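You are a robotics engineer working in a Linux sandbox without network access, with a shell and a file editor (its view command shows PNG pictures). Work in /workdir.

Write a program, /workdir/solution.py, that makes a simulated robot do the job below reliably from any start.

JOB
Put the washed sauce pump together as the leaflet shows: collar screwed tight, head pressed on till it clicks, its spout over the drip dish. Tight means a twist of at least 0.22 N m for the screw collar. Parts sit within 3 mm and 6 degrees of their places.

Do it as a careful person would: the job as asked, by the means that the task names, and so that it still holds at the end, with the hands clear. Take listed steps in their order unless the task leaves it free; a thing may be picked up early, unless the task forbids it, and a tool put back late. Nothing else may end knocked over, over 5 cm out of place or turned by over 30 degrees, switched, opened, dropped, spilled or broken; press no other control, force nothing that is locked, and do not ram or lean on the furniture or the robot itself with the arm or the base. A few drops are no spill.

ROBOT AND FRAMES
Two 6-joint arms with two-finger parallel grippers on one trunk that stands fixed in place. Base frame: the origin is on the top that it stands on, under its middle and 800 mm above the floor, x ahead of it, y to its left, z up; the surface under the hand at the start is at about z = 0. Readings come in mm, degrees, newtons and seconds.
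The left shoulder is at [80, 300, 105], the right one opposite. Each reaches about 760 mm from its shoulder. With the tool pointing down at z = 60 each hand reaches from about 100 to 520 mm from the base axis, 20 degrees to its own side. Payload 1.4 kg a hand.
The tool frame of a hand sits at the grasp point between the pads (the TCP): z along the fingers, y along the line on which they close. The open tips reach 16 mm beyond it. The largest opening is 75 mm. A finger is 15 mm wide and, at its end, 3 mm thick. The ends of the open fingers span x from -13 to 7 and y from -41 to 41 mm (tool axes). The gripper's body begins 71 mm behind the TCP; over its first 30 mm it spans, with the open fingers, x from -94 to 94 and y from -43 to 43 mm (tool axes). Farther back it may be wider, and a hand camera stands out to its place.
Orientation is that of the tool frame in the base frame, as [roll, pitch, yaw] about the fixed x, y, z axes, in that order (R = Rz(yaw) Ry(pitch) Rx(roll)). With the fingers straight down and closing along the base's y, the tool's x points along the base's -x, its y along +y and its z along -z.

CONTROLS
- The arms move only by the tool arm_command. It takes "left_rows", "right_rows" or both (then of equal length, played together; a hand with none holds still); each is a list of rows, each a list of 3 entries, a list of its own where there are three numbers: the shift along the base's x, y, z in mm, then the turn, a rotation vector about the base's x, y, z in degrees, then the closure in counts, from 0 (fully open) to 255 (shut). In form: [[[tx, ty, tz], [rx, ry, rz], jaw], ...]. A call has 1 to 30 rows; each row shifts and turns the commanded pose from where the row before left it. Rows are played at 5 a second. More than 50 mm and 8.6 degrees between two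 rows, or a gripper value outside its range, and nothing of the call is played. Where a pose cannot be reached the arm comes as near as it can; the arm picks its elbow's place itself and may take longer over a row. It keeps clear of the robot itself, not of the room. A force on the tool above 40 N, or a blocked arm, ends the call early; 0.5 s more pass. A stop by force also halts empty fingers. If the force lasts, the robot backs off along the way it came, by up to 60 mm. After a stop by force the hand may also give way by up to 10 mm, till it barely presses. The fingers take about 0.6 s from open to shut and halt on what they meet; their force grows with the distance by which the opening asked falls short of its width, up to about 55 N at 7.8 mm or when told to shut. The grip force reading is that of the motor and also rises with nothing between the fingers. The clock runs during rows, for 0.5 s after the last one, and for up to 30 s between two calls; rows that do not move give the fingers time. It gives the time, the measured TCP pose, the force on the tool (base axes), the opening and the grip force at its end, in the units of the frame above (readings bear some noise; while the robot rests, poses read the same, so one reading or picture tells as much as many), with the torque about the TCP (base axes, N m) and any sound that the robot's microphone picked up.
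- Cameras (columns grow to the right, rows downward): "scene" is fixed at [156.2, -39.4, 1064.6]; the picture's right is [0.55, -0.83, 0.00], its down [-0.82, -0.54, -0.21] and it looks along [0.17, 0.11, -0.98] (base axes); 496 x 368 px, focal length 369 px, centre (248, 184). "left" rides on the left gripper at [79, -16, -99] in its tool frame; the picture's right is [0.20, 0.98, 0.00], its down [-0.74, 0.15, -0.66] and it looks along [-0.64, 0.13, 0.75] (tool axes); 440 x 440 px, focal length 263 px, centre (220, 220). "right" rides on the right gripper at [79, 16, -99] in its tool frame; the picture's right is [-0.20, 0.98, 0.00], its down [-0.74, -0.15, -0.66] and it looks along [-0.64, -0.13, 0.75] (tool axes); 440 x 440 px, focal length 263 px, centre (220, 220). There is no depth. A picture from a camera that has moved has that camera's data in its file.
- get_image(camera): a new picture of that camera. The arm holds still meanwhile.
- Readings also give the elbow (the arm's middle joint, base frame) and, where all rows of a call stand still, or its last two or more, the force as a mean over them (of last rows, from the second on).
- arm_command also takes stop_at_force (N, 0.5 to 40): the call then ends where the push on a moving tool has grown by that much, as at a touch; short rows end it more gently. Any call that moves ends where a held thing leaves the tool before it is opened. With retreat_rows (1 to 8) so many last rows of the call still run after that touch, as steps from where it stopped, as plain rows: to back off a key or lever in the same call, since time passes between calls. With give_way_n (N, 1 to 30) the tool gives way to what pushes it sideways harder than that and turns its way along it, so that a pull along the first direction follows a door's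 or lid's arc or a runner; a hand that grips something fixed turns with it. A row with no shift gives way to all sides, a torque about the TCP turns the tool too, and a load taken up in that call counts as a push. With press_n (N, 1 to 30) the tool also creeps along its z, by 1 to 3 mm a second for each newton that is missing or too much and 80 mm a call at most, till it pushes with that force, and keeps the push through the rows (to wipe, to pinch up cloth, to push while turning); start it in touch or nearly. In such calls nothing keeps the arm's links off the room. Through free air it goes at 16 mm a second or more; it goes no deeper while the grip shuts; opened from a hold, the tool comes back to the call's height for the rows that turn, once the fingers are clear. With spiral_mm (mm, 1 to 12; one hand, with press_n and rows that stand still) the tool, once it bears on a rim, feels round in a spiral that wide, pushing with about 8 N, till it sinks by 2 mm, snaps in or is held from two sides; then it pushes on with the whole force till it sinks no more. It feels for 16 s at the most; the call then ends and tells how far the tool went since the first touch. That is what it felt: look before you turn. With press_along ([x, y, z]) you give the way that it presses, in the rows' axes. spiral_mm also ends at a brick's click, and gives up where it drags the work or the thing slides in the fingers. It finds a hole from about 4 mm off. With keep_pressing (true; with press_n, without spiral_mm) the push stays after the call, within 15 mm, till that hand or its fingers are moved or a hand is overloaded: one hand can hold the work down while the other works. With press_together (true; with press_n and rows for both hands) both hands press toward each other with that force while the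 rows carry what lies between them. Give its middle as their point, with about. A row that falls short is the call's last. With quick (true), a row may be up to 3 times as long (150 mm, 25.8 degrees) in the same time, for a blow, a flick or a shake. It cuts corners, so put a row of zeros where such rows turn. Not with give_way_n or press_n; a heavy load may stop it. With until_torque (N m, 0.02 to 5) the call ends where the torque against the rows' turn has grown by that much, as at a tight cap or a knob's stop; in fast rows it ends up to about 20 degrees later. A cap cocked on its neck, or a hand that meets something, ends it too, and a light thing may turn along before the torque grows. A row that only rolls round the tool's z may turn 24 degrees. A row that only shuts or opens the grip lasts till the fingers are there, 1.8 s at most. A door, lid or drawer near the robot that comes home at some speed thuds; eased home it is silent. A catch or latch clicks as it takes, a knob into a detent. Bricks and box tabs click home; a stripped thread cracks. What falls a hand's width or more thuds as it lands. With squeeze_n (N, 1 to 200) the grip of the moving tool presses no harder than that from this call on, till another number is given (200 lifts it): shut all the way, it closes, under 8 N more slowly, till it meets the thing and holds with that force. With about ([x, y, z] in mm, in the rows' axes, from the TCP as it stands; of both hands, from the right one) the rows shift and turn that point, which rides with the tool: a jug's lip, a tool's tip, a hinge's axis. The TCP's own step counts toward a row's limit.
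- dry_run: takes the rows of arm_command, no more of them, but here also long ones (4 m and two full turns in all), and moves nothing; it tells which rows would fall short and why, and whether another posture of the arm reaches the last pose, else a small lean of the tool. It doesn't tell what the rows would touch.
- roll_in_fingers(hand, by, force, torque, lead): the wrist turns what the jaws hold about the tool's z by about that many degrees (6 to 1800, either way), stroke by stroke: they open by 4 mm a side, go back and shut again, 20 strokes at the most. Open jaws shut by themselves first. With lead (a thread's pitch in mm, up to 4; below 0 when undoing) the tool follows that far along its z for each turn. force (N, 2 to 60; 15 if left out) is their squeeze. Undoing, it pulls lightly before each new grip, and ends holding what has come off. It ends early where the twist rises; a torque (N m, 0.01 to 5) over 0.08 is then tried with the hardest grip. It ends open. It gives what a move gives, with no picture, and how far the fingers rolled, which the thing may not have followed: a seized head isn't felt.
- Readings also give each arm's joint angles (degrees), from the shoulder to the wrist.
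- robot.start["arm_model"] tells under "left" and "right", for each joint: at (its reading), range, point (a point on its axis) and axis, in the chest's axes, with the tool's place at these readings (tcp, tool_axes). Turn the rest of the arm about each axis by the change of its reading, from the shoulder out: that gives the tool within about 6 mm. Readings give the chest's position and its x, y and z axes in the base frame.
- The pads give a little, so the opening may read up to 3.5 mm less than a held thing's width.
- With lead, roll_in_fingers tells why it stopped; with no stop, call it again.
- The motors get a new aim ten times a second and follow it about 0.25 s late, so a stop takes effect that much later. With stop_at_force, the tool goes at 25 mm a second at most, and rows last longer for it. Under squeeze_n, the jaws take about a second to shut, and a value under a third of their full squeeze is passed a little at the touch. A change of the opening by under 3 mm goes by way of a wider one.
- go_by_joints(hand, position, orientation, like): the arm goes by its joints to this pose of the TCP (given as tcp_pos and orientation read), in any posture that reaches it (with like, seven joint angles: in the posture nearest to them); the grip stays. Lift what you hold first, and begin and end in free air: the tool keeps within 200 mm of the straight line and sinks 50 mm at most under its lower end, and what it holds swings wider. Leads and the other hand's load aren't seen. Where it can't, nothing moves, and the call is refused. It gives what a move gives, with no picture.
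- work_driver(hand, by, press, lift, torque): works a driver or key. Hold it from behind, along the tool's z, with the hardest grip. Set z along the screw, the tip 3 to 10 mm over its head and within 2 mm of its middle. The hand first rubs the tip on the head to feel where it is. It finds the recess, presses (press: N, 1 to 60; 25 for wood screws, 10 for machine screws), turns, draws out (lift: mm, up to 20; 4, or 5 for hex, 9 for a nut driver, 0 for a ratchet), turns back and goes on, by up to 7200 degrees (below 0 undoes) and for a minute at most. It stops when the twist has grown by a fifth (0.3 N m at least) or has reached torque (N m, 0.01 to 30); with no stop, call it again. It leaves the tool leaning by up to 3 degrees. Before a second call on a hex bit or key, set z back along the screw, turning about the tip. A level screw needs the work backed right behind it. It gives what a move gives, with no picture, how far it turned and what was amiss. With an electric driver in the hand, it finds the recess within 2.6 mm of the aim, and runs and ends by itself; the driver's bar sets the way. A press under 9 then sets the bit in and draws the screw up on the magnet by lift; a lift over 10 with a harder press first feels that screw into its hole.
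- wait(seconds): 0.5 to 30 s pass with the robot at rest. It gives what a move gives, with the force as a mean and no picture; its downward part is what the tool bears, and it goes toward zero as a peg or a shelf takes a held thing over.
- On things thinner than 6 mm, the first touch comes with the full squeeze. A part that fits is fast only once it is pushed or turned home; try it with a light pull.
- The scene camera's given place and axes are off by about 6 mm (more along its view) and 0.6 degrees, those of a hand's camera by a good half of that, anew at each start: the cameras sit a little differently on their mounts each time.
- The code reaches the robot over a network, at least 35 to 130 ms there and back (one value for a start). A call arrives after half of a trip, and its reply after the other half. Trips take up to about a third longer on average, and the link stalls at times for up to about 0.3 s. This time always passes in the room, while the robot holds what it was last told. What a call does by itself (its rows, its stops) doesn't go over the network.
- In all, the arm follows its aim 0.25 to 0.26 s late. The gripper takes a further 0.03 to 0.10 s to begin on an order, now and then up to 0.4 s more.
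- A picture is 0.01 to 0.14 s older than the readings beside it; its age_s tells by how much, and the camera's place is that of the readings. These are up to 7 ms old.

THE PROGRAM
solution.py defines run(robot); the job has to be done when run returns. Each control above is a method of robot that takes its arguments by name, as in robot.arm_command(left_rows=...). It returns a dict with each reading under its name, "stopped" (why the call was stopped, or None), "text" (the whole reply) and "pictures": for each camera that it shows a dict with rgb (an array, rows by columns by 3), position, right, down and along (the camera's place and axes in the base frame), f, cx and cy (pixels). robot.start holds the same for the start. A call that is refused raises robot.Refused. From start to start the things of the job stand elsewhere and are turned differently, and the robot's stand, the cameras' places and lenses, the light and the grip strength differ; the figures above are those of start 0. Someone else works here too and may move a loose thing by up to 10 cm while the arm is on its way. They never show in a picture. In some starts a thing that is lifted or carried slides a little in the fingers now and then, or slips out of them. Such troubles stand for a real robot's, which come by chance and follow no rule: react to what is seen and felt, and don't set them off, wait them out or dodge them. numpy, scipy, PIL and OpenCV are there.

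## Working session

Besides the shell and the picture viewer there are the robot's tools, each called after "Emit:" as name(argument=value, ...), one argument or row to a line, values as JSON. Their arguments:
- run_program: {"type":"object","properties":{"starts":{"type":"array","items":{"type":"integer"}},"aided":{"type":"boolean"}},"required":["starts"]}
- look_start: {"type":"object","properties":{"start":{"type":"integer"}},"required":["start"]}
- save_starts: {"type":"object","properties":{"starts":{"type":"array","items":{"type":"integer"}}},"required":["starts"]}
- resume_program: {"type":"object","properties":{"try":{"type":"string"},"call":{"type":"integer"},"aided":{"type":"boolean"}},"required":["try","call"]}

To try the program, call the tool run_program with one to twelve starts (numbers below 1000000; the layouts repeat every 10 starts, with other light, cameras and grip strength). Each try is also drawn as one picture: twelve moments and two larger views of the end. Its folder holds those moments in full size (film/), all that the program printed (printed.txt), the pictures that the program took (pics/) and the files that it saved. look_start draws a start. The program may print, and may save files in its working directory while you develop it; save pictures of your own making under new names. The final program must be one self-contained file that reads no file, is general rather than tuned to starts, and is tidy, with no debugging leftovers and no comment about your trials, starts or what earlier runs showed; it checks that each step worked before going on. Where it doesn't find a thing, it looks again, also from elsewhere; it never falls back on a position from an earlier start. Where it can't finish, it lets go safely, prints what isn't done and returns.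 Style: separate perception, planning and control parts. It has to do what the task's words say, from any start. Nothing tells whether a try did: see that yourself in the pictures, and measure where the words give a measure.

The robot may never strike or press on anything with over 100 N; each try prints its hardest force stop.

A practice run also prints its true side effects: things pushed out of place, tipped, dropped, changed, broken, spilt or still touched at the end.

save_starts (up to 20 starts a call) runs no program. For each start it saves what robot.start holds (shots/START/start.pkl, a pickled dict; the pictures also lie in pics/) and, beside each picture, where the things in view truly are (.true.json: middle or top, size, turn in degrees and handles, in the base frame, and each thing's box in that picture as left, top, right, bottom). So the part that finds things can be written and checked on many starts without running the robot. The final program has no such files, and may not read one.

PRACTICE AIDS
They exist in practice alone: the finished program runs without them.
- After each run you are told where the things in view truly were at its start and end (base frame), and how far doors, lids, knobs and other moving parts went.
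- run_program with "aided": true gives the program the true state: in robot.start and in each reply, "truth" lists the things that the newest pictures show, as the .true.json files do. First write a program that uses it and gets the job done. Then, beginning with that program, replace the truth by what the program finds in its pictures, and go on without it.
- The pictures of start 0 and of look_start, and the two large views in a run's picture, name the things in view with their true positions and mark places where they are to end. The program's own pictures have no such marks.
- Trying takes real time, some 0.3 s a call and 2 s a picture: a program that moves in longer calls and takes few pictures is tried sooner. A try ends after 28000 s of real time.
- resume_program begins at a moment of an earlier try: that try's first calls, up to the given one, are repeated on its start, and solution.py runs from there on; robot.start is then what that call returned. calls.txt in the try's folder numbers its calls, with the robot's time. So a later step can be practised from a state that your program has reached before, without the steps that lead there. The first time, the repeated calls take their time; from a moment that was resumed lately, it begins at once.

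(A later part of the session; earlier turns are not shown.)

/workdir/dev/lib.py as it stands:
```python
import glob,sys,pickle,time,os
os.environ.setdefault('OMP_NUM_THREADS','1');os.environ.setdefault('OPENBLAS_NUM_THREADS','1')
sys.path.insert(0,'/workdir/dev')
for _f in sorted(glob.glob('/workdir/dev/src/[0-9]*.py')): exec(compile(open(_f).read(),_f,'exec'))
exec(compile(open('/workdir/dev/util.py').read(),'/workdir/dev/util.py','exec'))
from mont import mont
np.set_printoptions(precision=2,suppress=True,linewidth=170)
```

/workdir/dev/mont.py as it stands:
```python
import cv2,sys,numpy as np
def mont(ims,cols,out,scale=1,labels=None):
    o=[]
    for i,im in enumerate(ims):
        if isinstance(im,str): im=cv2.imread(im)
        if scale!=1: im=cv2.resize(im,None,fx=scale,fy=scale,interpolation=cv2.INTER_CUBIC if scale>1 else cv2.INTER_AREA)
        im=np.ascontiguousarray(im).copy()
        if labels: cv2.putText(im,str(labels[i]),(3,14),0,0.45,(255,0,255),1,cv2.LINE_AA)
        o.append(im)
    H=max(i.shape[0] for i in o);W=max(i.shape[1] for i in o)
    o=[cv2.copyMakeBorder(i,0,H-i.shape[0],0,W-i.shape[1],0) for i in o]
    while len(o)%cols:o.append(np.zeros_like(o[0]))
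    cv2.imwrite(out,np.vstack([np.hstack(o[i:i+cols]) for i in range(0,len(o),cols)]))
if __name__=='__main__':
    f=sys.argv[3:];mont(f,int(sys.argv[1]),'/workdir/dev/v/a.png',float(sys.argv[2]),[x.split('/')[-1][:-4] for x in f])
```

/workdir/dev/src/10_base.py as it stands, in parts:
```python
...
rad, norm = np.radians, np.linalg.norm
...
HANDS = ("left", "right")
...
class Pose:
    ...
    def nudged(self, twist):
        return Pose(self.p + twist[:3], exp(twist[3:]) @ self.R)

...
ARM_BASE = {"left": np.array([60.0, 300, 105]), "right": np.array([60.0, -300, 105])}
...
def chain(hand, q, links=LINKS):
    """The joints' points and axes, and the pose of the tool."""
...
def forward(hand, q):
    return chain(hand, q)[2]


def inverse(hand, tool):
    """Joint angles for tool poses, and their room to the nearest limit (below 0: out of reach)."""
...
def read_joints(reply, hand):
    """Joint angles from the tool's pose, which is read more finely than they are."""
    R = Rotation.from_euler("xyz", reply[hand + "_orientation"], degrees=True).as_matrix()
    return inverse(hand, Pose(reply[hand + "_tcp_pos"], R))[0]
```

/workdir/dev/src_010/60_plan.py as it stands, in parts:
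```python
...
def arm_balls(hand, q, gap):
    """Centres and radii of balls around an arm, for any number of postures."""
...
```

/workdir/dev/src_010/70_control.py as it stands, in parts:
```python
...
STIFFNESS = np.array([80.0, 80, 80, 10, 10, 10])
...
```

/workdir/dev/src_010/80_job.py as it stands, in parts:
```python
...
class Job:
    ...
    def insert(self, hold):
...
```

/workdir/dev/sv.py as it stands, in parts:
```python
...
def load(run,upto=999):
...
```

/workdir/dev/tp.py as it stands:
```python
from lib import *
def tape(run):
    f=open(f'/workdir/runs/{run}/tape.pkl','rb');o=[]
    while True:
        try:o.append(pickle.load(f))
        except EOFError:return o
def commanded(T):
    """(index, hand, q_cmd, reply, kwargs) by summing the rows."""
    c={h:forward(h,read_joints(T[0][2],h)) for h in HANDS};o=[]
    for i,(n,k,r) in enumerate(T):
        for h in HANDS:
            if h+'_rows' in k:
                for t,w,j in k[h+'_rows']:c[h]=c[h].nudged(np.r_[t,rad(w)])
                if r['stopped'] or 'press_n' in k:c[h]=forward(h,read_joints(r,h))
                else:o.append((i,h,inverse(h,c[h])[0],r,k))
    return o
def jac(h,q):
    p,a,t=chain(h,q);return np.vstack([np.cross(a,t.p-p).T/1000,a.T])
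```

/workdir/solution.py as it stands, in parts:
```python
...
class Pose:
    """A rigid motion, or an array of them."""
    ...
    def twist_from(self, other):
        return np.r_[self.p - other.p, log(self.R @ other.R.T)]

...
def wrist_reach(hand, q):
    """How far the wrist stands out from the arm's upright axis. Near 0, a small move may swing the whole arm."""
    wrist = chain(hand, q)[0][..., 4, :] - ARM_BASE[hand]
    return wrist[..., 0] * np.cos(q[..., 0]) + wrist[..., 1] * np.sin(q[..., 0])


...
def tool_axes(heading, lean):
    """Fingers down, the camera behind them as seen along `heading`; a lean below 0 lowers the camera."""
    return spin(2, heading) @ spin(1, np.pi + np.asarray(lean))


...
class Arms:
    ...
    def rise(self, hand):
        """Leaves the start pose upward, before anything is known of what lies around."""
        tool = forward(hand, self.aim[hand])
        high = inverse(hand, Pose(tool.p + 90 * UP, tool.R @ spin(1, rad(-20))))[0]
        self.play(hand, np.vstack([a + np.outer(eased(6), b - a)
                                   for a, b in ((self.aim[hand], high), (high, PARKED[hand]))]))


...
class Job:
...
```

View /workdir/dev/v/a.png

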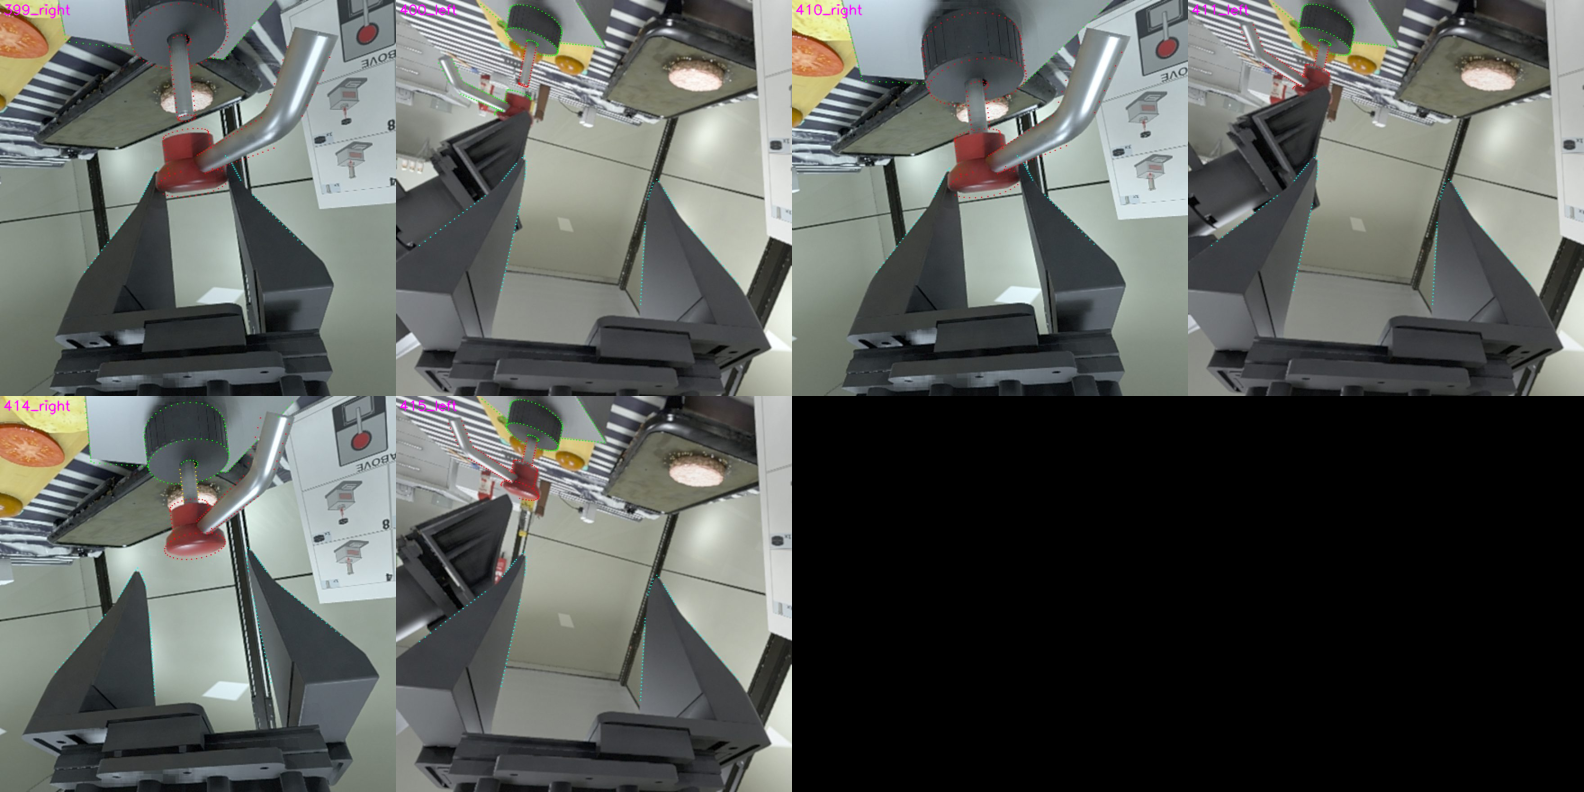

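```bash
cd /workdir/dev; cat > /tmp/x.py <<'E'
import sys;sys.path.insert(0,'/workdir/dev')
from tp import *
T=tape('010_start27');o=[]
for i,(n,k,r) in enumerate(T):
    for x in r.get('truth',[]):
        if x['name']=='pump head' and i>380: o.append('%d t%.0f %s y%.0f'%(i,r.get('t',0),x['centre'],x['yaw']))
print('; '.join(o))
E
python3 /tmp/x.py
```

```text
381 t870 [318.0, 151.0, 80.0] y0; 382 t873 [318.0, 151.0, 80.0] y0; 383 t0 [318.0, 151.0, 80.0] y0; 384 t879 [318.0, 151.0, 80.0] y0; 385 t0 [318.0, 151.0, 80.0] y0; 386 t883 [318.0, 151.0, 80.0] y0; 387 t0 [318.0, 151.0, 80.0] y0; 388 t886 [318.0, 151.0, 80.0] y0; 389 t888 [318.0, 151.0, 80.0] y0; 390 t890 [318.0, 151.0, 80.0] y0; 391 t892 [319.0, 151.0, 80.0] y0; 392 t896 [319.0, 151.0, 120.0] y0; 393 t0 [319.0, 151.0, 121.0] y0; 394 t901 [339.0, -165.0, 254.0] y-144; 395 t905 [339.0, -166.0, 254.0] y-144; 396 t0 [339.0, -166.0, 254.0] y-144; 397 t0 [339.0, -166.0, 254.0] y-144; 398 t909 [334.0, -174.0, 242.0] y-144; 399 t0 [334.0, -174.0, 242.0] y-144; 400 t0 [334.0, -174.0, 242.0] y-144; 401 t913 [336.0, -173.0, 241.0] y-145; 402 t916 [338.0, -174.0, 230.0] y-145; 403 t919 [339.0, -174.0, 230.0] y-145; 404 t921 [340.0, -174.0, 229.0] y-145; 405 t923 [340.0, -175.0, 229.0] y-145; 406 t926 [338.0, -176.0, 229.0] y-145; 407 t928 [335.0, -176.0, 221.0] y-145; 408 t931 [335.0, -176.0, 217.0] y-145; 409 t934 [336.0, -175.0, 217.0] y-145; 410 t0 [336.0, -175.0, 217.0] y-145; 411 t0 [336.0, -175.0, 217.0] y-145; 412 t938 [336.0, -175.0, 217.0] y-145; 413 t940 [336.0, -175.0, 217.0] y-145; 414 t0 [336.0, -175.0, 217.0] y-145; 415 t0 [336.0, -175.0, 217.0] y-145; 416 t944 [336.0, -175.0, 217.0] y-145; 417 t950 [336.0, -175.0, 217.0] y-145; 418 t0 [336.0, -175.0, 217.0] y-145; 419 t957 [336.0, -175.0, 217.0] y-145; 420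 t958 [336.0, -175.0, 217.0] y-145; 421 t0 [336.0, -175.0, 217.0] y-145; 422 t964 [336.0, -175.0, 217.0] y-145; 423 t968 [336.0, -175.0, 217.0] y-145; 424 t0 [336.0, -175.0, 217.0] y-145; 425 t971 [336.0, -175.0, 217.0] y-145; 426 t0 [336.0, -175.0, 217.0] y-145; 427 t976 [342.0, -172.0, 217.0] y-155; 428 t0 [342.0, -172.0, 217.0] y-155; 429 t979 [342.0, -172.0, 217.0] y-155; 430 t0 [342.0, -172.0, 217.0] y-155; 431 t0 [342.0, -172.0, 217.0] y-155; 432 t987 [342.0, -172.0, 217.0] y-155; 433 t989 [342.0, -172.0, 217.0] y-155; 434 t0 [342.0, -172.0, 217.0] y-155; 435 t992 [342.0, -172.0, 217.0] y-155; 436 t0 [342.0, -172.0, 217.0] y-155; 437 t994 [342.0, -172.0, 217.0] y-155; 438 t0 [342.0, -172.0, 217.0] y-155; 439 t1000 [342.0, -172.0, 217.0] y-155; 440 t0 [342.0, -172.0, 217.0] y-155; 441 t1002 [342.0, -172.0, 217.0] y-155; 442 t0 [342.0, -172.0, 217.0] y-155; 443 t1007 [342.0, -172.0, 217.0] y-155; 444 t1012 [342.0, -172.0, 217.0] y-155; 445 t0 [342.0, -172.0, 217.0] y-155; 446 t1014 [343.0, -171.0, 217.0] y-158; 447 t0 [343.0, -171.0, 217.0] y-158; 448 t1017 [343.0, -171.0, 217.0] y-158; 449 t0 [343.0, -171.0, 217.0] y-158; 450 t1022 [343.0, -171.0, 217.0] y-158; 451 t0 [343.0, -171.0, 217.0] y-158; 452 t1026 [343.0, -171.0, 217.0] y-158; 453 t0 [343.0, -171.0, 217.0] y-158; 454 t1029 [344.0, -171.0, 217.0] y-160; 455 t0 [344.0, -171.0, 217.0] y-160; 456 t1034 [344.0, -171.0, 217.0] y-160; 457 t0 [344.0, -171.0, 217.0] y-160; 458 t0 [344.0, -171.0, 217.0] y-160; 459 t1053 [344.0, -171.0, 217.0] y-160; 460 t1057 [344.0, -171.0, 217.0] y-160; 461 t0 [344.0, -171.0, 217.0] y-160; 462 t1060 [344.0, -171.0, 217.0] y-160; 463 t0 [344.0, -171.0, 217.0] y-160; 464 t1066 [344.0, -171.0, 217.0] y-160; 465 t0 [344.0, -171.0, 217.0] y-160; 466 t1069 [344.0, -171.0, 217.0] y-160;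 467 t0 [344.0, -171.0, 217.0] y-160; 468 t1072 [344.0, -171.0, 217.0] y-160; 469 t0 [344.0, -171.0, 217.0] y-160; 470 t1075 [344.0, -171.0, 217.0] y-160; 471 t0 [344.0, -171.0, 217.0] y-160; 472 t1080 [344.0, -171.0, 217.0] y-160; 473 t0 [344.0, -171.0, 217.0] y-160; 474 t1086 [344.0, -171.0, 217.0] y-160; 475 t1091 [344.0, -171.0, 217.0] y-160; 476 t0 [344.0, -171.0, 217.0] y-160; 477 t1095 [344.0, -171.0, 217.0] y-160; 478 t0 [344.0, -171.0, 217.0] y-160; 479 t1099 [344.0, -171.0, 217.0] y-160; 480 t0 [344.0, -171.0, 217.0] y-160; 481 t1102 [344.0, -171.0, 217.0] y-160; 482 t0 [344.0, -171.0, 217.0] y-160; 483 t1105 [352.0, -170.0, 217.0] y-174; 484 t0 [352.0, -170.0, 217.0] y-174; 485 t1108 [352.0, -170.0, 217.0] y-174; 486 t0 [352.0, -170.0, 217.0] y-174; 487 t1114 [352.0, -170.0, 217.0] y-174; 488 t0 [352.0, -170.0, 217.0] y-174; 489 t1119 [352.0, -170.0, 217.0] y-174; 490 t0 [352.0, -170.0, 217.0] y-174; 491 t1122 [352.0, -170.0, 217.0] y-174; 492 t0 [352.0, -170.0, 217.0] y-174; 493 t0 [352.0, -170.0, 217.0] y-174
```

```bash
cd /workdir/dev; cat > /tmp/x.py <<'E'
import sys;sys.path.insert(0,'/workdir/dev')
from tp import *
for run in ('010_start23','010_start27','010_start28','010_start29'):
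  T=tape(run)
  for i,(n,k,r) in enumerate(T):
    ks=[a for a in r if 'reach' in a or 'short' in a]
    if ks:
        h=ks[0].split()[0];q={g:read_joints(r,g) for g in HANDS}
        print(run[-2:],i,len(k.get(h+'_rows',[])),ks[0][:12],str(r[ks[0]])[:230],np.degrees(q[h]).round(),r[h+'_tcp_pos'])
T=tape('010_start28');keys=set()
for n,k,r in T: keys|=set(r)
print(sorted(k[:30] for k in keys if not k.startswith(('left_','right_'))))
E
python3 /tmp/x.py
```

```text
28 219 14 right hand o row 3 (row 3: the arm would meet the other arm; short by 6.0 mm and 0.0 degrees) [ 71.  40. -31.  51.  11. -12.] [208.5, 200.9, 98.6]
28 221 14 right hand o row 1 (row 1: the arm would meet the other arm; short by 6.0 mm and 1.0 degrees) [ 71.  40. -31.  51.  11. -12.] [208.4, 201.0, 98.7]
28 222 23 right hand o row 1 (row 1: the arm would meet the other arm; short by 5.0 mm and 1.0 degrees) [ 71.  40. -31.  51.  11. -12.] [208.4, 201.0, 98.7]
28 223 23 right hand o row 3 (row 3: the arm would meet the other arm; short by 8.0 mm and 1.0 degrees) [ 71.  40. -31.  51.  11. -12.] [210.3, 203.4, 97.0]
28 227 30 right hand o row 6 (row 6: joint 4 at its end (1 is at the shoulder); short by 9.0 mm and 1.0 degrees) [ 63.  23. -45.  88.  23. -13.] [182.0, 67.2, 268.6]
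28 232 25 right hand o row 3 (row 3: joint 4 at its end (1 is at the shoulder); short by 21.0 mm and 4.0 degrees) [ 65.  19. -41.  87.  20.  -9.] [172.2, 53.6, 273.3]
28 234 8 right hand o row 2 (row 2: joint 4 at its end (1 is at the shoulder); short by 4.0 mm and 6.0 degrees) [ 65.  19. -41.  88.  20. -12.] [171.6, 52.7, 272.0]
28 238 19 right hand o row 15 (row 15: joint 6 at its end (1 is at the shoulder); short by 6.0 mm and 7.0 degrees) [ 57. -23.  23.  38.  19. 118.] [167.5, 39.2, 286.6]
28 247 30 right hand o row 24 (row 24: the arm would meet the other arm; short by 6.0 mm and 1.0 degrees) [ 72.  44. -31.  47.  12. -11.] [203.6, 218.2, 71.5]
28 248 11 right hand o row 1 (row 1: the arm would meet the other arm; short by 4.0 mm and 1.0 degrees) [ 72.  44. -31.  47.  12. -11.] [203.6, 218.3, 71.6]
28 249 11 right hand o row 1 (row 1: the arm would meet the other arm; short by 4.0 mm and 1.0 degrees) [ 72.  44. -31.  47.  12. -11.] [203.6, 218.3, 71.6]
28 274 10 left hand ou row 3 (row 3: the arm would meet the robot's body; short by 4.0 mm and 1.0 degrees) [-39. -58.  58.  64.  25. -42.] [175.9, 260.0, 78.8]
28 275 12 left hand ou row 2 (row 2: the arm would meet the robot's body; short by 4.0 mm and 1.0 degrees) [-39. -58.  58.  64.  24. -42.] [176.1, 260.5, 77.2]
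28 276 12 left hand ou row 2 (row 2: the arm would meet the robot's body; short by 4.0 mm and 1.0 degrees) [-39. -58.  58.  64.  25. -42.] [176.1, 260.0, 76.1]
28 280 26 left hand ou row 19 (row 19: joint 4 at its end (1 is at the shoulder); short by 8.0 mm and 1.0 degrees) [-63.  31. -68.  87.   6. -17.] [260.1, -85.9, 315.7]
28 281 10 right hand o row 4 (row 4: joint 4 at its end (1 is at the shoulder); short by 23.0 mm and 7.0 degrees) [-35. -25.  -4.  87.  24. -27.] [239.1, -365.4, 295.7]
['arm_model', 'chest axes', 'chest position', 'heard', 'left hand out of reach, approa', 'left joints allow a turn about', 'pictures', 'right hand out of reach, appro', 'right joints allow a turn abou', 'stopped', 't', 'taken', 'text', 'truth']
```

```bash
cd /workdir/dev; cat > /tmp/y.py <<'E'
import sys;sys.path.insert(0,'/workdir/dev')
from tp import *
for run,mx in (('010_start23',16),('010_start27',14),('010_start29',22)):
  T=tape(run);on=0;print(run)
  for i,(n,k,r) in enumerate(T):
    if 'until_torque' in k and r['stopped'] and not on: on=mx;print(r['stopped'][:150]);first=i
    if on>1:
        on-=1
        if n!='arm_command': continue
        h='left' if 'left_rows' in k else 'right';t={x['name']:x for x in r.get('truth',[])}
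        c=t.get('screw collar',{});s=t.get('sauce pump stand',{});q=read_joints(r,h);R=forward(h,q).R
        print(i,len(k[h+'_rows']),'U' if 'until_torque' in k else ' ','S' if r['stopped'] else ' ','cmd %.1f'%sum(x[1][2] for x in k[h+'_rows']),'hand %.1f'%np.degrees(np.arctan2(-R[0,1],R[1,1])),'collar',c.get('yaw'),c.get('centre',[0]*3)[2],'stand',s.get('yaw'),'F',r[h+'_wrist_force'],'T',r[h+'_wrist_torque'],'gap',r[h+'_finger_gap'])
E
python3 /tmp/y.py
```

```text
010_start23
stopped in row 4 (right hand): the torque grew by the amount asked; the commanded pose is now the measured one
311 18 U S cmd -120.1 hand 83.0 collar -19.0 166.0 stand -25.0 F [-0.4, -0.5, -0.4] T [-0.12, -0.07, -0.2] gap 50.1
312 10     cmd -2.8 hand 82.5 collar -19.0 166.0 stand -25.0 F [-0.7, 0.3, 1.6] T [0.12, -0.27, 0.03] gap 49.8
313 10     cmd -0.5 hand 82.3 collar -19.0 166.0 stand -25.0 F [-0.1, 1.0, 2.5] T [0.15, -0.14, 0.06] gap 49.8
314 10     cmd -0.2 hand 81.9 collar -20.0 166.0 stand -25.0 F [-2.6, 0.3, 0.2] T [0.17, -0.25, 0.07] gap 49.8
315 10     cmd -0.4 hand 81.6 collar -20.0 166.0 stand -25.0 F [0.1, 0.5, 2.6] T [-0.02, -0.23, 0.1] gap 49.8
316 10     cmd 2.5 hand 82.1 collar -20.0 166.0 stand -25.0 F [1.0, 0.8, 1.5] T [-0.08, 0.2, -0.04] gap 49.8
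318 3     cmd 0.0 hand 82.3 collar -20.0 166.0 stand -25.0 F [1.7, 0.0, 0.8] T [-0.03, 0.01, -0.01] gap 74.7
319 12     cmd 13.5 hand 95.8 collar -20.0 166.0 stand -25.0 F [-4.0, -0.4, -1.3] T [-0.01, 0.05, -0.04] gap 74.7
320 3     cmd 0.0 hand 95.9 collar -20.0 166.0 stand -25.0 F [-0.8, 0.3, 0.4] T [0.07, -0.12, -0.01] gap 50.9
321 1     cmd -0.8 hand 95.5 collar -20.0 166.0 stand -25.0 F [2.8, 0.6, 4.1] T [-0.23, 0.35, 0.09] gap 50.9
322 18 U S cmd -120.0 hand 93.9 collar -21.0 166.0 stand -25.0 F [-1.3, -0.5, -0.2] T [-0.03, 0.07, -0.07] gap 50.7
323 10     cmd -2.6 hand 93.4 collar -21.0 166.0 stand -25.0 F [-2.5, 0.4, 0.0] T [0.12, -0.32, 0.03] gap 50.7
324 10     cmd -0.5 hand 92.9 collar -22.0 167.0 stand -25.0 F [-1.3, 0.4, 0.9] T [0.12, -0.26, 0.07] gap 50.7
325 10     cmd -0.5 hand 92.6 collar -22.0 167.0 stand -25.0 F [0.0, 1.1, 0.7] T [0.06, -0.3, 0.09] gap 50.7
010_start27
stopped in row 6 (right hand): the torque grew by the amount asked; the commanded pose is now the measured one
331 18 U S cmd -120.0 hand 53.8 collar 160.0 166.0 stand -142.0 F [-2.6, 0.9, 0.1] T [-0.03, -0.28, -0.36] gap 49.9
332 10     cmd -3.0 hand 53.0 collar 160.0 166.0 stand -142.0 F [-1.6, 0.8, 0.8] T [-0.01, -0.32, 0.07] gap 49.9
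333 10     cmd -0.8 hand 52.6 collar 159.0 166.0 stand -142.0 F [-1.9, 0.4, 0.8] T [-0.01, -0.29, 0.07] gap 49.9
334 10     cmd -0.5 hand 52.3 collar 159.0 166.0 stand -142.0 F [-0.6, 1.2, 2.0] T [0.05, -0.29, 0.1] gap 49.9
335 10     cmd -0.3 hand 52.0 collar 159.0 166.0 stand -142.0 F [-0.7, 1.1, 1.3] T [-0.11, -0.27, 0.13] gap 49.9
336 10     cmd 2.8 hand 52.7 collar 159.0 165.0 stand -142.0 F [0.9, -0.2, 1.8] T [-0.05, 0.08, 0.02] gap 49.9
338 3     cmd 0.0 hand 52.6 collar 159.0 165.0 stand -142.0 F [0.2, -0.3, 0.1] T [-0.01, 0.03, 0.02] gap 74.9
339 14     cmd 27.2 hand 79.9 collar 159.0 165.0 stand -142.0 F [-0.7, 0.0, -1.0] T [0.0, 0.03, -0.01] gap 74.9
340 3     cmd 0.0 hand 79.8 collar 159.0 165.0 stand -142.0 F [-1.2, 1.2, -0.1] T [0.07, -0.03, 0.05] gap 50.1
341 1     cmd -0.9 hand 79.2 collar 159.0 165.0 stand -142.0 F [5.0, -0.6, 6.0] T [-0.16, 0.41, 0.14] gap 50.1
342 18 U S cmd -120.0 hand 78.0 collar 157.0 166.0 stand -142.0 F [-1.5, 0.7, 0.3] T [0.06, -0.08, -0.2] gap 50.1
343 10     cmd -2.5 hand 77.3 collar 157.0 166.0 stand -142.0 F [-1.4, 1.2, -0.2] T [0.04, -0.27, 0.05] gap 50.1
010_start29
stopped in row 3 (right hand): the torque grew by the amount asked; the commanded pose is now the measured one
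396 17 U S cmd -110.0 hand 81.6 collar -73.0 166.0 stand -94.0 F [-1.1, -1.1, 0.4] T [0.16, 0.04, -0.08] gap 50.6
397 10     cmd -2.9 hand 80.6 collar -73.0 166.0 stand -94.0 F [-1.4, 1.2, 0.1] T [-0.01, -0.22, 0.04] gap 50.6
398 10     cmd -1.0 hand 79.7 collar -74.0 166.0 stand -94.0 F [-0.2, 1.6, 2.2] T [0.03, -0.17, 0.13] gap 50.6
399 10     cmd -0.8 hand 79.4 collar -75.0 167.0 stand -94.0 F [-0.7, 1.3, 2.6] T [-0.04, -0.24, 0.15] gap 50.6
400 10     cmd -0.3 hand 79.3 collar -75.0 166.0 stand -94.0 F [-1.7, 2.3, 1.5] T [-0.08, -0.28, 0.17] gap 50.6
401 10     cmd 2.8 hand 80.1 collar -74.0 166.0 stand -94.0 F [-1.2, 0.7, 0.1] T [-0.15, -0.13, 0.0] gap 50.6
403 3     cmd 0.0 hand 80.1 collar -74.0 166.0 stand -94.0 F [1.0, 0.0, 0.6] T [-0.01, 0.02, 0.03] gap 74.9
404 12     cmd 12.5 hand 92.1 collar -74.0 166.0 stand -94.0 F [-0.5, 0.3, 0.2] T [0.03, -0.01, 0.0] gap 74.9
405 3     cmd 0.0 hand 92.2 collar -74.0 166.0 stand -94.0 F [-0.8, -1.5, 0.6] T [0.12, -0.11, -0.04] gap 50.6
406 1     cmd -0.3 hand 92.0 collar -74.0 166.0 stand -94.0 F [3.4, 1.0, 5.0] T [-0.33, 0.26, 0.13] gap 50.6
407 17 U S cmd -110.0 hand 86.2 collar -75.0 166.0 stand -94.0 F [-2.3, 0.2, -0.5] T [0.15, -0.22, -0.33] gap 49.9
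408 10     cmd -2.8 hand 85.6 collar -75.0 166.0 stand -94.0 F [-2.2, 0.6, 0.4] T [0.0, -0.27, 0.06] gap 49.8
409 10     cmd -0.6 hand 84.9 collar -76.0 167.0 stand -94.0 F [0.7, 0.0, 1.6] T [0.22, -0.19, 0.07] gap 49.8
410 10     cmd -0.7 hand 84.4 collar -77.0 167.0 stand -94.0 F [-2.3, -0.2, 0.9] T [0.26, -0.18, 0.02] gap 49.8
411 10     cmd -0.5 hand 84.1 collar -77.0 167.0 stand -94.0 F [-0.6, 0.2, 1.1] T [0.11, -0.24, 0.1] gap 49.8
412 10     cmd 2.4 hand 84.9 collar -76.0 167.0 stand -94.0 F [-1.1, 0.5, -0.2] T [0.13, -0.1, -0.06] gap 49.8
414 3     cmd 0.0 hand 84.9 collar -76.0 166.0 stand -94.0 F [0.3, 1.1, 0.5] T [0.01, -0.01, -0.03] gap 75.3
415 11     cmd 8.4 hand 93.2 collar -76.0 166.0 stand -94.0 F [1.0, -0.5, 0.7] T [-0.01, -0.01, 0.0] gap 75.3
416 3     cmd 0.0 hand 93.2 collar -76.0 166.0 stand -94.0 F [1.5, 0.5, -0.5] T [-0.02, 0.14, 0.03] gap 50.7
```

```bash
cd /workdir/dev; cat > /tmp/y.py <<'E'
import sys;sys.path.insert(0,'/workdir/dev')
from tp import *
for run,a,b in (('010_start23',311,317),('010_start27',331,344),('010_start29',396,402)):
  T=tape(run);print(run);h='right';c=None
  for i in range(a,b):
    n,k,r=T[i]
    if n!='arm_command': continue
    q=read_joints(r,h)
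    if r['stopped']: c=forward(h,q)
    else:
        for t,w,j in k[h+'_rows']: c=c.nudged(np.r_[t,rad(w)])
    qc=inverse(h,c)[0];W=np.r_[r[h+'_wrist_force'],r[h+'_wrist_torque']];J=jac(h,q)
    print(i,'q',np.degrees(q).round(1),'lag',np.degrees(qc-q).round(1),'Kdq',(STIFFNESS*(qc-q)).round(2),'read',(-J.T@W).round(2))
  print(chain(h,q)[1][:,2], r['right_joint angles'])
E
python3 /tmp/y.py
```

```text
010_start23
311 q [ 24.8   7.3  -1.4  62.   31.6 -51.8] lag [-0.  0. -0.  0.  0. -0.] Kdq [-0.  0. -0.  0.  0. -0.] read [ 0.27 -0.09 -0.22 -0.14  0.26 -0.12]
312 q [ 24.7   7.3  -1.4  62.1  31.3 -51.4] lag [-0.2  0.5  0.5  0.7 -1.4  1.9] Kdq [-0.32  0.65  0.72  0.13 -0.25  0.33] read [-0.27  0.88  0.7   0.28 -0.19  0.15]
313 q [ 24.7   7.3  -1.5  62.1  31.1 -51.2] lag [-0.4  0.5  0.5  0.8 -1.6  2.1] Kdq [-0.53  0.66  0.72  0.15 -0.28  0.36] read [-0.39  1.03  1.03  0.42 -0.37  0.11]
314 q [ 24.8   7.2  -1.3  61.8  31.  -50.8] lag [-0.4  0.6  0.3  1.1 -1.6  1.8] Kdq [-0.54  0.86  0.38  0.19 -0.29  0.31] read [-0.69  0.52 -0.07 -0.2  -0.35  0.08]
315 q [ 24.8   7.1  -1.2  61.5  30.8 -50.4] lag [-0.4  0.6  0.3  1.1 -1.7  1.9] Kdq [-0.57  0.79  0.48  0.19 -0.29  0.33] read [-0.23  1.08  1.07  0.43 -0.13  0.22]
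316 q [ 24.9   7.2  -1.3  61.7  31.1 -50.8] lag [-0.1 -0.   0.1 -0.1 -0.3  0.4] Kdq [-0.16 -0.03  0.19 -0.03 -0.05  0.07] read [-0.    0.22  0.49  0.16 -0.1  -0.11]
[ 1.    0.    0.    0.    0.38 -0.79] [24.9, 7.2, 0.0, 88.7, 61.6, 58.9, -50.8]
010_start27
331 q [  9.4  -9.5  17.2  53.8  26.3 -37.2] lag [-0.  0.  0. -0.  0. -0.] Kdq [-0.  0.  0. -0.  0. -0.] read [-0.17  0.46 -0.17 -0.26 -0.03 -0.25]
332 q [  9.2  -9.6  17.4  53.5  26.1 -36.6] lag [-0.2  0.5  0.3  1.4 -1.6  1.7] Kdq [-0.23  0.74  0.38  0.24 -0.28  0.29] read [-0.46  0.64  0.29  0.06 -0.22  0.14]
333 q [  9.   -9.5  17.3  53.6  26.2 -36.2] lag [-0.2  0.4  0.6  1.  -1.9  1.9] Kdq [-0.24  0.52  0.82  0.17 -0.33  0.33] read [-0.37  0.63  0.19 -0.05 -0.17  0.13]
334 q [  8.9  -9.8  17.6  53.2  26.2 -35.9] lag [-0.3  0.7  0.2  1.4 -1.8  2. ] Kdq [-0.35  0.93  0.26  0.24 -0.32  0.36] read [-0.51  0.9   0.88  0.37 -0.36  0.15]
335 q [  8.9  -9.9  17.8  53.   26.  -35.7] lag [-0.3  0.6  0.3  1.3 -1.7  2.1] Kdq [-0.48  0.8   0.41  0.22 -0.29  0.36] read [-0.52  0.66  0.58  0.24 -0.19  0.22]
336 q [  9.   -9.9  17.8  53.1  26.3 -36.3] lag [-0.   0.   0.  -0.1 -0.3  0.6] Kdq [-0.06  0.01  0.05 -0.01 -0.06  0.11] read [0.13 0.38 0.68 0.25 0.02 0.03]
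338 q [  9.  -10.   17.9  53.   26.2 -36.2] lag [-0.1  0.1 -0.1  0.  -0.2  0.5] Kdq [-0.13  0.08 -0.15  0.   -0.03  0.09] read [ 0.09 -0.01  0.03  0.01  0.05  0.02]
339 q [  6.4   0.9   6.4  70.7  36.5 -69.4] lag [-0.1 -0.2 -0.  -0.5 -0.1  0.8] Kdq [-0.09 -0.26 -0.04 -0.08 -0.02  0.15] read [-0.06 -0.27 -0.45 -0.22  0.04 -0.06]
340 q [  6.3   0.8   6.5  70.4  36.7 -69.3] lag [ 0.1 -0.1 -0.1 -0.2 -0.3  0.8] Kdq [ 0.09 -0.19 -0.15 -0.03 -0.04  0.14] read [-0.53  0.07 -0.21 -0.21 -0.29 -0.01]
341 q [  6.2   0.6   6.8  69.9  36.6 -68.7] lag [ 0.  -0.2  1.  -1.6 -0.3  1.1] Kdq [ 0.03 -0.24  1.41 -0.27 -0.05  0.19] read [ 0.54  1.    2.28  0.91 -0.05  0.1 ]
342 q [  6.3  -0.7   8.3  67.9  37.  -66.9] lag [-0.  0.  0.  0.  0. -0.] Kdq [-0.  0.  0.  0.  0. -0.] read [-0.16  0.26 -0.11 -0.22 -0.18 -0.18]
343 q [  6.2  -0.6   8.3  67.8  36.7 -66.1] lag [-0.2  0.4  0.4  0.7 -1.2  1.5] Kdq [-0.34  0.52  0.61  0.12 -0.2   0.27] read [-0.55  0.29 -0.04 -0.02 -0.24  0.13]
[ 1.    0.    0.    0.    0.25 -0.78] [6.2, -0.6, 0.0, 98.3, 67.8, 53.3, -66.1]
010_start29
396 q [ 28.6 -17.8  21.4  62.3  28.9 -46.5] lag [ 0. -0.  0. -0. -0.  0.] Kdq [ 0. -0.  0. -0. -0.  0.] read [ 0.11  0.24 -0.1  -0.27 -0.09 -0.14]
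397 q [ 28.5 -17.5  21.2  62.5  28.5 -45.7] lag [-0.2  0.1  0.7  0.7 -1.4  1.4] Kdq [-0.27  0.14  0.93  0.12 -0.24  0.25] read [-0.51  0.26  0.1   0.05 -0.21  0.09]
398 q [ 28.6 -17.5  21.1  62.4  28.1 -44.7] lag [-0.5  0.3  0.6  0.8 -1.4  1.3] Kdq [-0.65  0.38  0.84  0.15 -0.25  0.23] read [-0.48  0.64  0.97  0.45 -0.34  0.18]
399 q [ 28.6 -17.3  20.9  62.6  28.  -44.3] lag [-0.4  0.2  0.6  0.6 -1.7  1.9] Kdq [-0.57  0.27  0.89  0.11 -0.29  0.33] read [-0.53  0.8   1.01  0.37 -0.28  0.22]
400 q [ 28.7 -17.3  20.8  62.6  27.8 -44.2] lag [-0.4  0.3  0.5  0.7 -1.7  2.2] Kdq [-0.58  0.45  0.68  0.13 -0.29  0.38] read [-0.92  0.59  0.61  0.22 -0.42  0.21]
401 q [ 28.5 -17.1  20.7  62.9  28.1 -45.2] lag [ 0.1 -0.2  0.2 -0.3 -0.2  1. ] Kdq [ 0.15 -0.23  0.25 -0.05 -0.04  0.18] read [-0.34  0.12 -0.06 -0.12 -0.03  0.03]
[ 1.    0.    0.    0.    0.4  -0.81] [28.5, -17.1, 0.0, 110.6, 63.0, 61.9, -45.3]
```

```bash
cd /workdir/dev; cat > /tmp/x.py <<'E'
import sys;sys.path.insert(0,'/workdir/dev')
from tp import *
T=tape('010_start28')
for i in (219,247,274):
    r=T[i][2];q={g:read_joints(r,g) for g in HANDS};b={g:arm_balls(g,q[g],r[g+'_finger_gap']) for g in HANDS}
    D=cdist(b['right'][0],b['left'][0])-b['right'][1][:,None]-b['left'][1];a,c=np.unravel_index(D.argmin(),D.shape)
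    print(i,D.min().round(),b['right'][0][a],b['right'][1][a],b['left'][0][c],b['left'][1][c],np.degrees(q['left']).round())
    for g in HANDS:
        for base in HANDS:
            p,rr=b[g];d=np.where(p[:,2]<200,norm(p[:,:2]-ARM_BASE[base][:2],axis=1)-rr,999);print('   ',g,'to base',base,d.min().round(),p[d.argmin()])
print(T[219][2]['taken'],T[219][2]['text'][:900]);print([ (k,v) for k,v in T[219][2].items() if 'allow' in k])
print(T[0][2].keys())
E
python3 /tmp/x.py; cat exp_base.py | head -40; cat mk.sh
```

```text
219 -16.0 [234.85 209.74 297.91] 50.0 [226.04 257.01 303.34] 14.0 [  2. -30.   7.  78.  -1.   2.]
    left to base left 999.0 [267.48 344.47 259.82]
    left to base right 999.0 [267.48 344.47 259.82]
    right to base left 118.0 [164.91 219.28 163.46]
    right to base right 376.0 [190.65  77.69 145.88]
247 -21.0 [232.54 225.09 270.57] 50.0 [235.11 260.75 283.7 ] 9.0 [  2. -31.   7.  78.  -1.   2.]
    left to base left 999.0 [265.8  344.36 257.24]
    left to base right 999.0 [265.8  344.36 257.24]
    right to base left 102.0 [172.58 236.49 183.5 ]
    right to base right 390.0 [187.64  94.28 117.6 ]
274 392.0 [ -19.31 -225.28  394.38] 50.0 [164.54 214.18 270.71] 50.0 [-39. -58.  58.  64.  25. -42.]
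    left to base left 21.0 [ 48.09 256.62 116.06]
    left to base right 494.0 [138.13 215.39 151.44]
    right to base left 999.0 [ 263.89 -396.63  280.54]
    right to base right 999.0 [ 263.89 -396.63  280.54]
import pickle
class Rec:
    def __init__(s,robot):
        s.r=robot;s.log=[('start',{},robot.start)];s.last=robot.start
        s.cmd={h:s.pose(h) for h in BASE};s.jaw={h:0 for h in BASE}
    def pose(s,h):
        return np.array(s.last[h+'_tcp_pos']),Rot.from_euler('xyz',s.last[h+'_orientation'],degrees=True).as_matrix()
    def call(s,name,**k):
        o=getattr(s.r,name)(**k);s.log.append((name,k,o))
        if 'left_tcp_pos' in o:s.last=o
        return o
    def rows(s,h,poses):
        p0,R0=s.cmd[h];out=[]
        for p,R in poses:
            d=p-p0;w=Rot.from_matrix(R@R0.T).as_rotvec(degrees=True)
            n=int(max(1,np.ceil(max(np.linalg.norm(d)/30,np.linalg.norm(w)/7))))
            out+=[[(d/n).tolist(),(w/n).tolist(),s.jaw[h]]]*n;p0,R0=p,R
        s.cmd[h]=(p0,R0);return out
    def go(s,h,p,R,joint=True,**k):
        p=np.array(p,float);q1,m=ik(h,p,R)
        if m<0: print('unreachable',h,p,m);return None
        if joint:
            q0,_=ik(h,*s.cmd[h]);n=int(np.ceil(np.abs(q1-q0).max()/0.08))+1
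            poses=[fk(h,q0+(q1-q0)*t) for t in np.linspace(0,1,n+1)[1:]]
        else: poses=[(p,R)]
        rows=s.rows(h,poses)
        for i in range(0,len(rows),30):
            o=s.call('arm_command',**{h+'_rows':rows[i:i+30]},**k)
            if o['stopped']:print('STOP',o['text']);break
        pm,Rm=s.pose(h)
        print(h,p.round(1),'err',(pm-p).round(1),Rot.from_matrix(Rm@R.T).as_rotvec(degrees=True).round(1),'dq',np.degrees(toq(h,o[h+'_joint angles'])-q1).round(1),'F',o[h+'_wrist_force'],'t',o['t'],list(o['pictures']))
        return o
    def save(s,name='log.pkl'): pickle.dump(s.log,open(name,'wb'))
cd /workdir; (sed '/^if __name__/,$d' dev/kin.py; cat dev/exp_base.py dev/$1) > solution.pyTraceback (most recent call last):
  File "/tmp/x.py", line 11, in <module>
    print(T[219][2]['taken'],T[219][2]['text'][:900]);print([ (k,v) for k,v in T[219][2].items() if 'allow' in k])
          ~~~~~~~~~^^^^^^^^^
KeyError: 'taken'
```

```bash
cd /workdir/dev; cat > exp7.py <<'E'


def run(robot):
    import pickle
    scene = robot.start["pictures"]["scene"]
    job = Job(robot)
    for hand in HANDS: job.arms.rise(hand)
    random, out = np.random.default_rng(0), []
    for hand in HANDS:
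        here = forward(hand, job.arms.aim[hand])
        n = 60000
        p = np.c_[random.uniform(60, 300, n), random.uniform(-330, 330, n), random.uniform(55, 260, n)]
        R = tool_axes(random.uniform(-np.pi, np.pi, n), random.uniform(rad(-60), rad(60), n))
        q, m = inverse(hand, Pose(p, R))
        ok = np.flatnonzero((m > rad(3)) & (wrist_reach(hand, q) > 50))
        pts, rr = arm_balls(hand, q[ok], 75)
        near = (np.where(pts[..., 2] < 230, pts[..., 0] - rr, 999)).min(1) < 130
        for i in ok[near][:330]:
            tw = Pose(p[i], R[i]).twist_from(here)
            try: r = robot.dry_run(**{hand + "_rows": [[tw[:3].tolist(), np.degrees(tw[3:]).tolist(), 0]]})
            except robot.Refused as e: r = {"text": "REFUSED " + str(e)}
            out.append((hand, q[i], r["text"]))
    pickle.dump((out, job.belief.joints), open("dry.pkl", "wb"))
    print(len(out), out[0][2][:300])
E
cat src/[0-9]*.py exp7.py > ../solution.py
```

```text
(no output)
```

Emit:
run_program(
  starts=[3],
  aided=true,
)

```text
start 3: the program ran to its end; ended at 49 s after 662 calls; force stops 0; side effects: none; picture: runs/011_start3/film.png
truly, at the start (base frame, mm): sauce pump stand middle [355.0, -119.0, 98.0], turned -25.0 degrees; pump lid middle [456.0, 228.0, 68.0], turned -107.0 degrees; pump barrel middle [433.0, 106.0, 98.0], turned 75.0 degrees; valve ball middle [269.0, 38.0, 61.0], turned 54.0 degrees; return spring middle [269.0, 78.0, 74.0], turned 25.0 degrees; piston middle [494.0, -11.0, 86.0], turned -76.0 degrees; drip dish middle [269.0, 268.0, 64.0], turned 73.0 degrees; screw collar middle [365.0, 118.0, 64.0], turned -2.0 degrees; pump head middle [329.0, 222.0, 80.0], turned -6.0 degrees; bun bottom middle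 [371.0, -317.0, 28.0]; tongs middle [507.0, 389.0, 63.0], turned -2.0 degrees; dial middle [290.0, 400.0, 96.0], turned to 0.0 degrees (shut 0.0, open 355.0); kitchen timer middle [290.0, 400.0, 65.0], turned -65.0 degrees; bun bottom middle [268.0, -318.0, 28.0]; pump drying board middle [344.0, 155.0, 66.0], turned -96.0 degrees; tomato slice middle [395.0, -430.0, 22.0]
truly, at the end (base frame, mm): sauce pump stand middle [355.0, -119.0, 98.0], turned -25.0 degrees; pump lid middle [456.0, 228.0, 68.0], turned -107.0 degrees; pump barrel middle [433.0, 106.0, 98.0], turned 75.0 degrees; valve ball middle [269.0, 38.0, 61.0], turned 54.0 degrees; return spring middle [269.0, 78.0, 74.0], turned 25.0 degrees; piston middle [494.0, -11.0, 86.0], turned -76.0 degrees; drip dish middle [269.0, 268.0, 64.0], turned 73.0 degrees; screw collar middle [365.0, 118.0, 64.0], turned -2.0 degrees; pump head middle [329.0, 222.0, 80.0], turned -6.0 degrees; dial middle [290.0, 400.0, 96.0], turned to 0.0 degrees (shut 0.0, open 355.0); kitchen timer middle [290.0, 400.0, 65.0], turned -65.0 degrees; tomato slice middle [260.0, -444.0, 22.0]; bun bottom middle [268.0, -318.0, 28.0]; bamboo board middle [326.0, -480.0, 10.0], turned -85.0 degrees; bun bottom middle [371.0, -317.0, 28.0]; pump drying board middle [344.0, 155.0, 66.0], turned -96.0 degrees
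truly, parts that move: dial turns from 0 (shut) to 355 (open) degrees: 0 at the start, 0 to 0 on the way, 0 at the end
660 every row is in reach
```

```bash
cd /workdir/dev; cat > /tmp/x.py <<'E'
import sys,re,collections;sys.path.insert(0,'/workdir/dev')
from lib import *
out,J=pickle.load(open('/workdir/runs/011_start3/dry.pkl','rb'))
C=collections.Counter(re.sub(r'[-\d.]+','#',t)[:230] for h,q,t in out)
for k,v in C.most_common(14): print(v,k)
E
python3 /tmp/x.py; ls ../runs/011_start3/film | head -20
```

```text
446 every row is in reach
54 right hand would fall short: row # (row #: joint # at its end (# is at the shoulder); short by # mm and # degrees; another posture of the arm reaches the last pose)
23 left hand would fall short: row # (row #: joint # at its end (# is at the shoulder); short by # mm and # degrees; another posture of the arm reaches the last pose)
22 left hand would fall short: row # (row #: the arm would meet the robot's body; short by # mm and # degrees; no clear posture reaches the last pose from here; it does with the tool turned by [#, #, #] degrees about the base axes)
20 right hand would fall short: row # (row #: the arm would meet the robot's body; short by # mm and # degrees; no clear posture reaches the last pose from here; it does with the tool turned by [#, #, #] degrees about the base axes)
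13 right hand would fall short: row # (row #: the arm would meet the robot's body; short by # mm and # degrees; no clear posture reaches the last pose from here)
9 right hand would fall short: row # (row #: joint # at its end (# is at the shoulder); short by # mm and # degrees; no clear posture reaches the last pose from here)
9 right hand would fall short: row # (row #: the arm would meet the robot's body; short by # mm and # degrees; another posture of the arm reaches the last pose)
9 right hand would fall short: row # (row #: joint # at its end (# is at the shoulder); short by # mm and # degrees; no clear posture reaches the last pose from here; it does with the tool turned by [#, #, #] degrees about the base 
8 left hand would fall short: row # (row #: the arm would meet the robot's body; short by # mm and # degrees; no clear posture reaches the last pose from here)
8 left hand would fall short: row # (row #: joint # at its end (# is at the shoulder); short by # mm and # degrees; no clear posture reaches the last pose from here; it does with the tool turned by [#, #, #] degrees about the base a
7 left hand would fall short: row # (row #: the arm would meet the other arm; short by # mm and # degrees; no clear posture reaches the last pose from here)
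7 left hand would fall short: row # (row #: joint # at its end (# is at the shoulder); short by # mm and # degrees; no clear posture reaches the last pose from here)
6 left hand would fall short: row # (row #: the arm would meet the robot's body; short by # mm and # degrees; another posture of the arm reaches the last pose)
00_0s.png
01_8s.png
02_13s.png
03_18s.png
04_23s.png
05_28s.png
06_28s.png
07_33s.png
08_38s.png
09_43s.png
10_48s.png
11_49s.png
```

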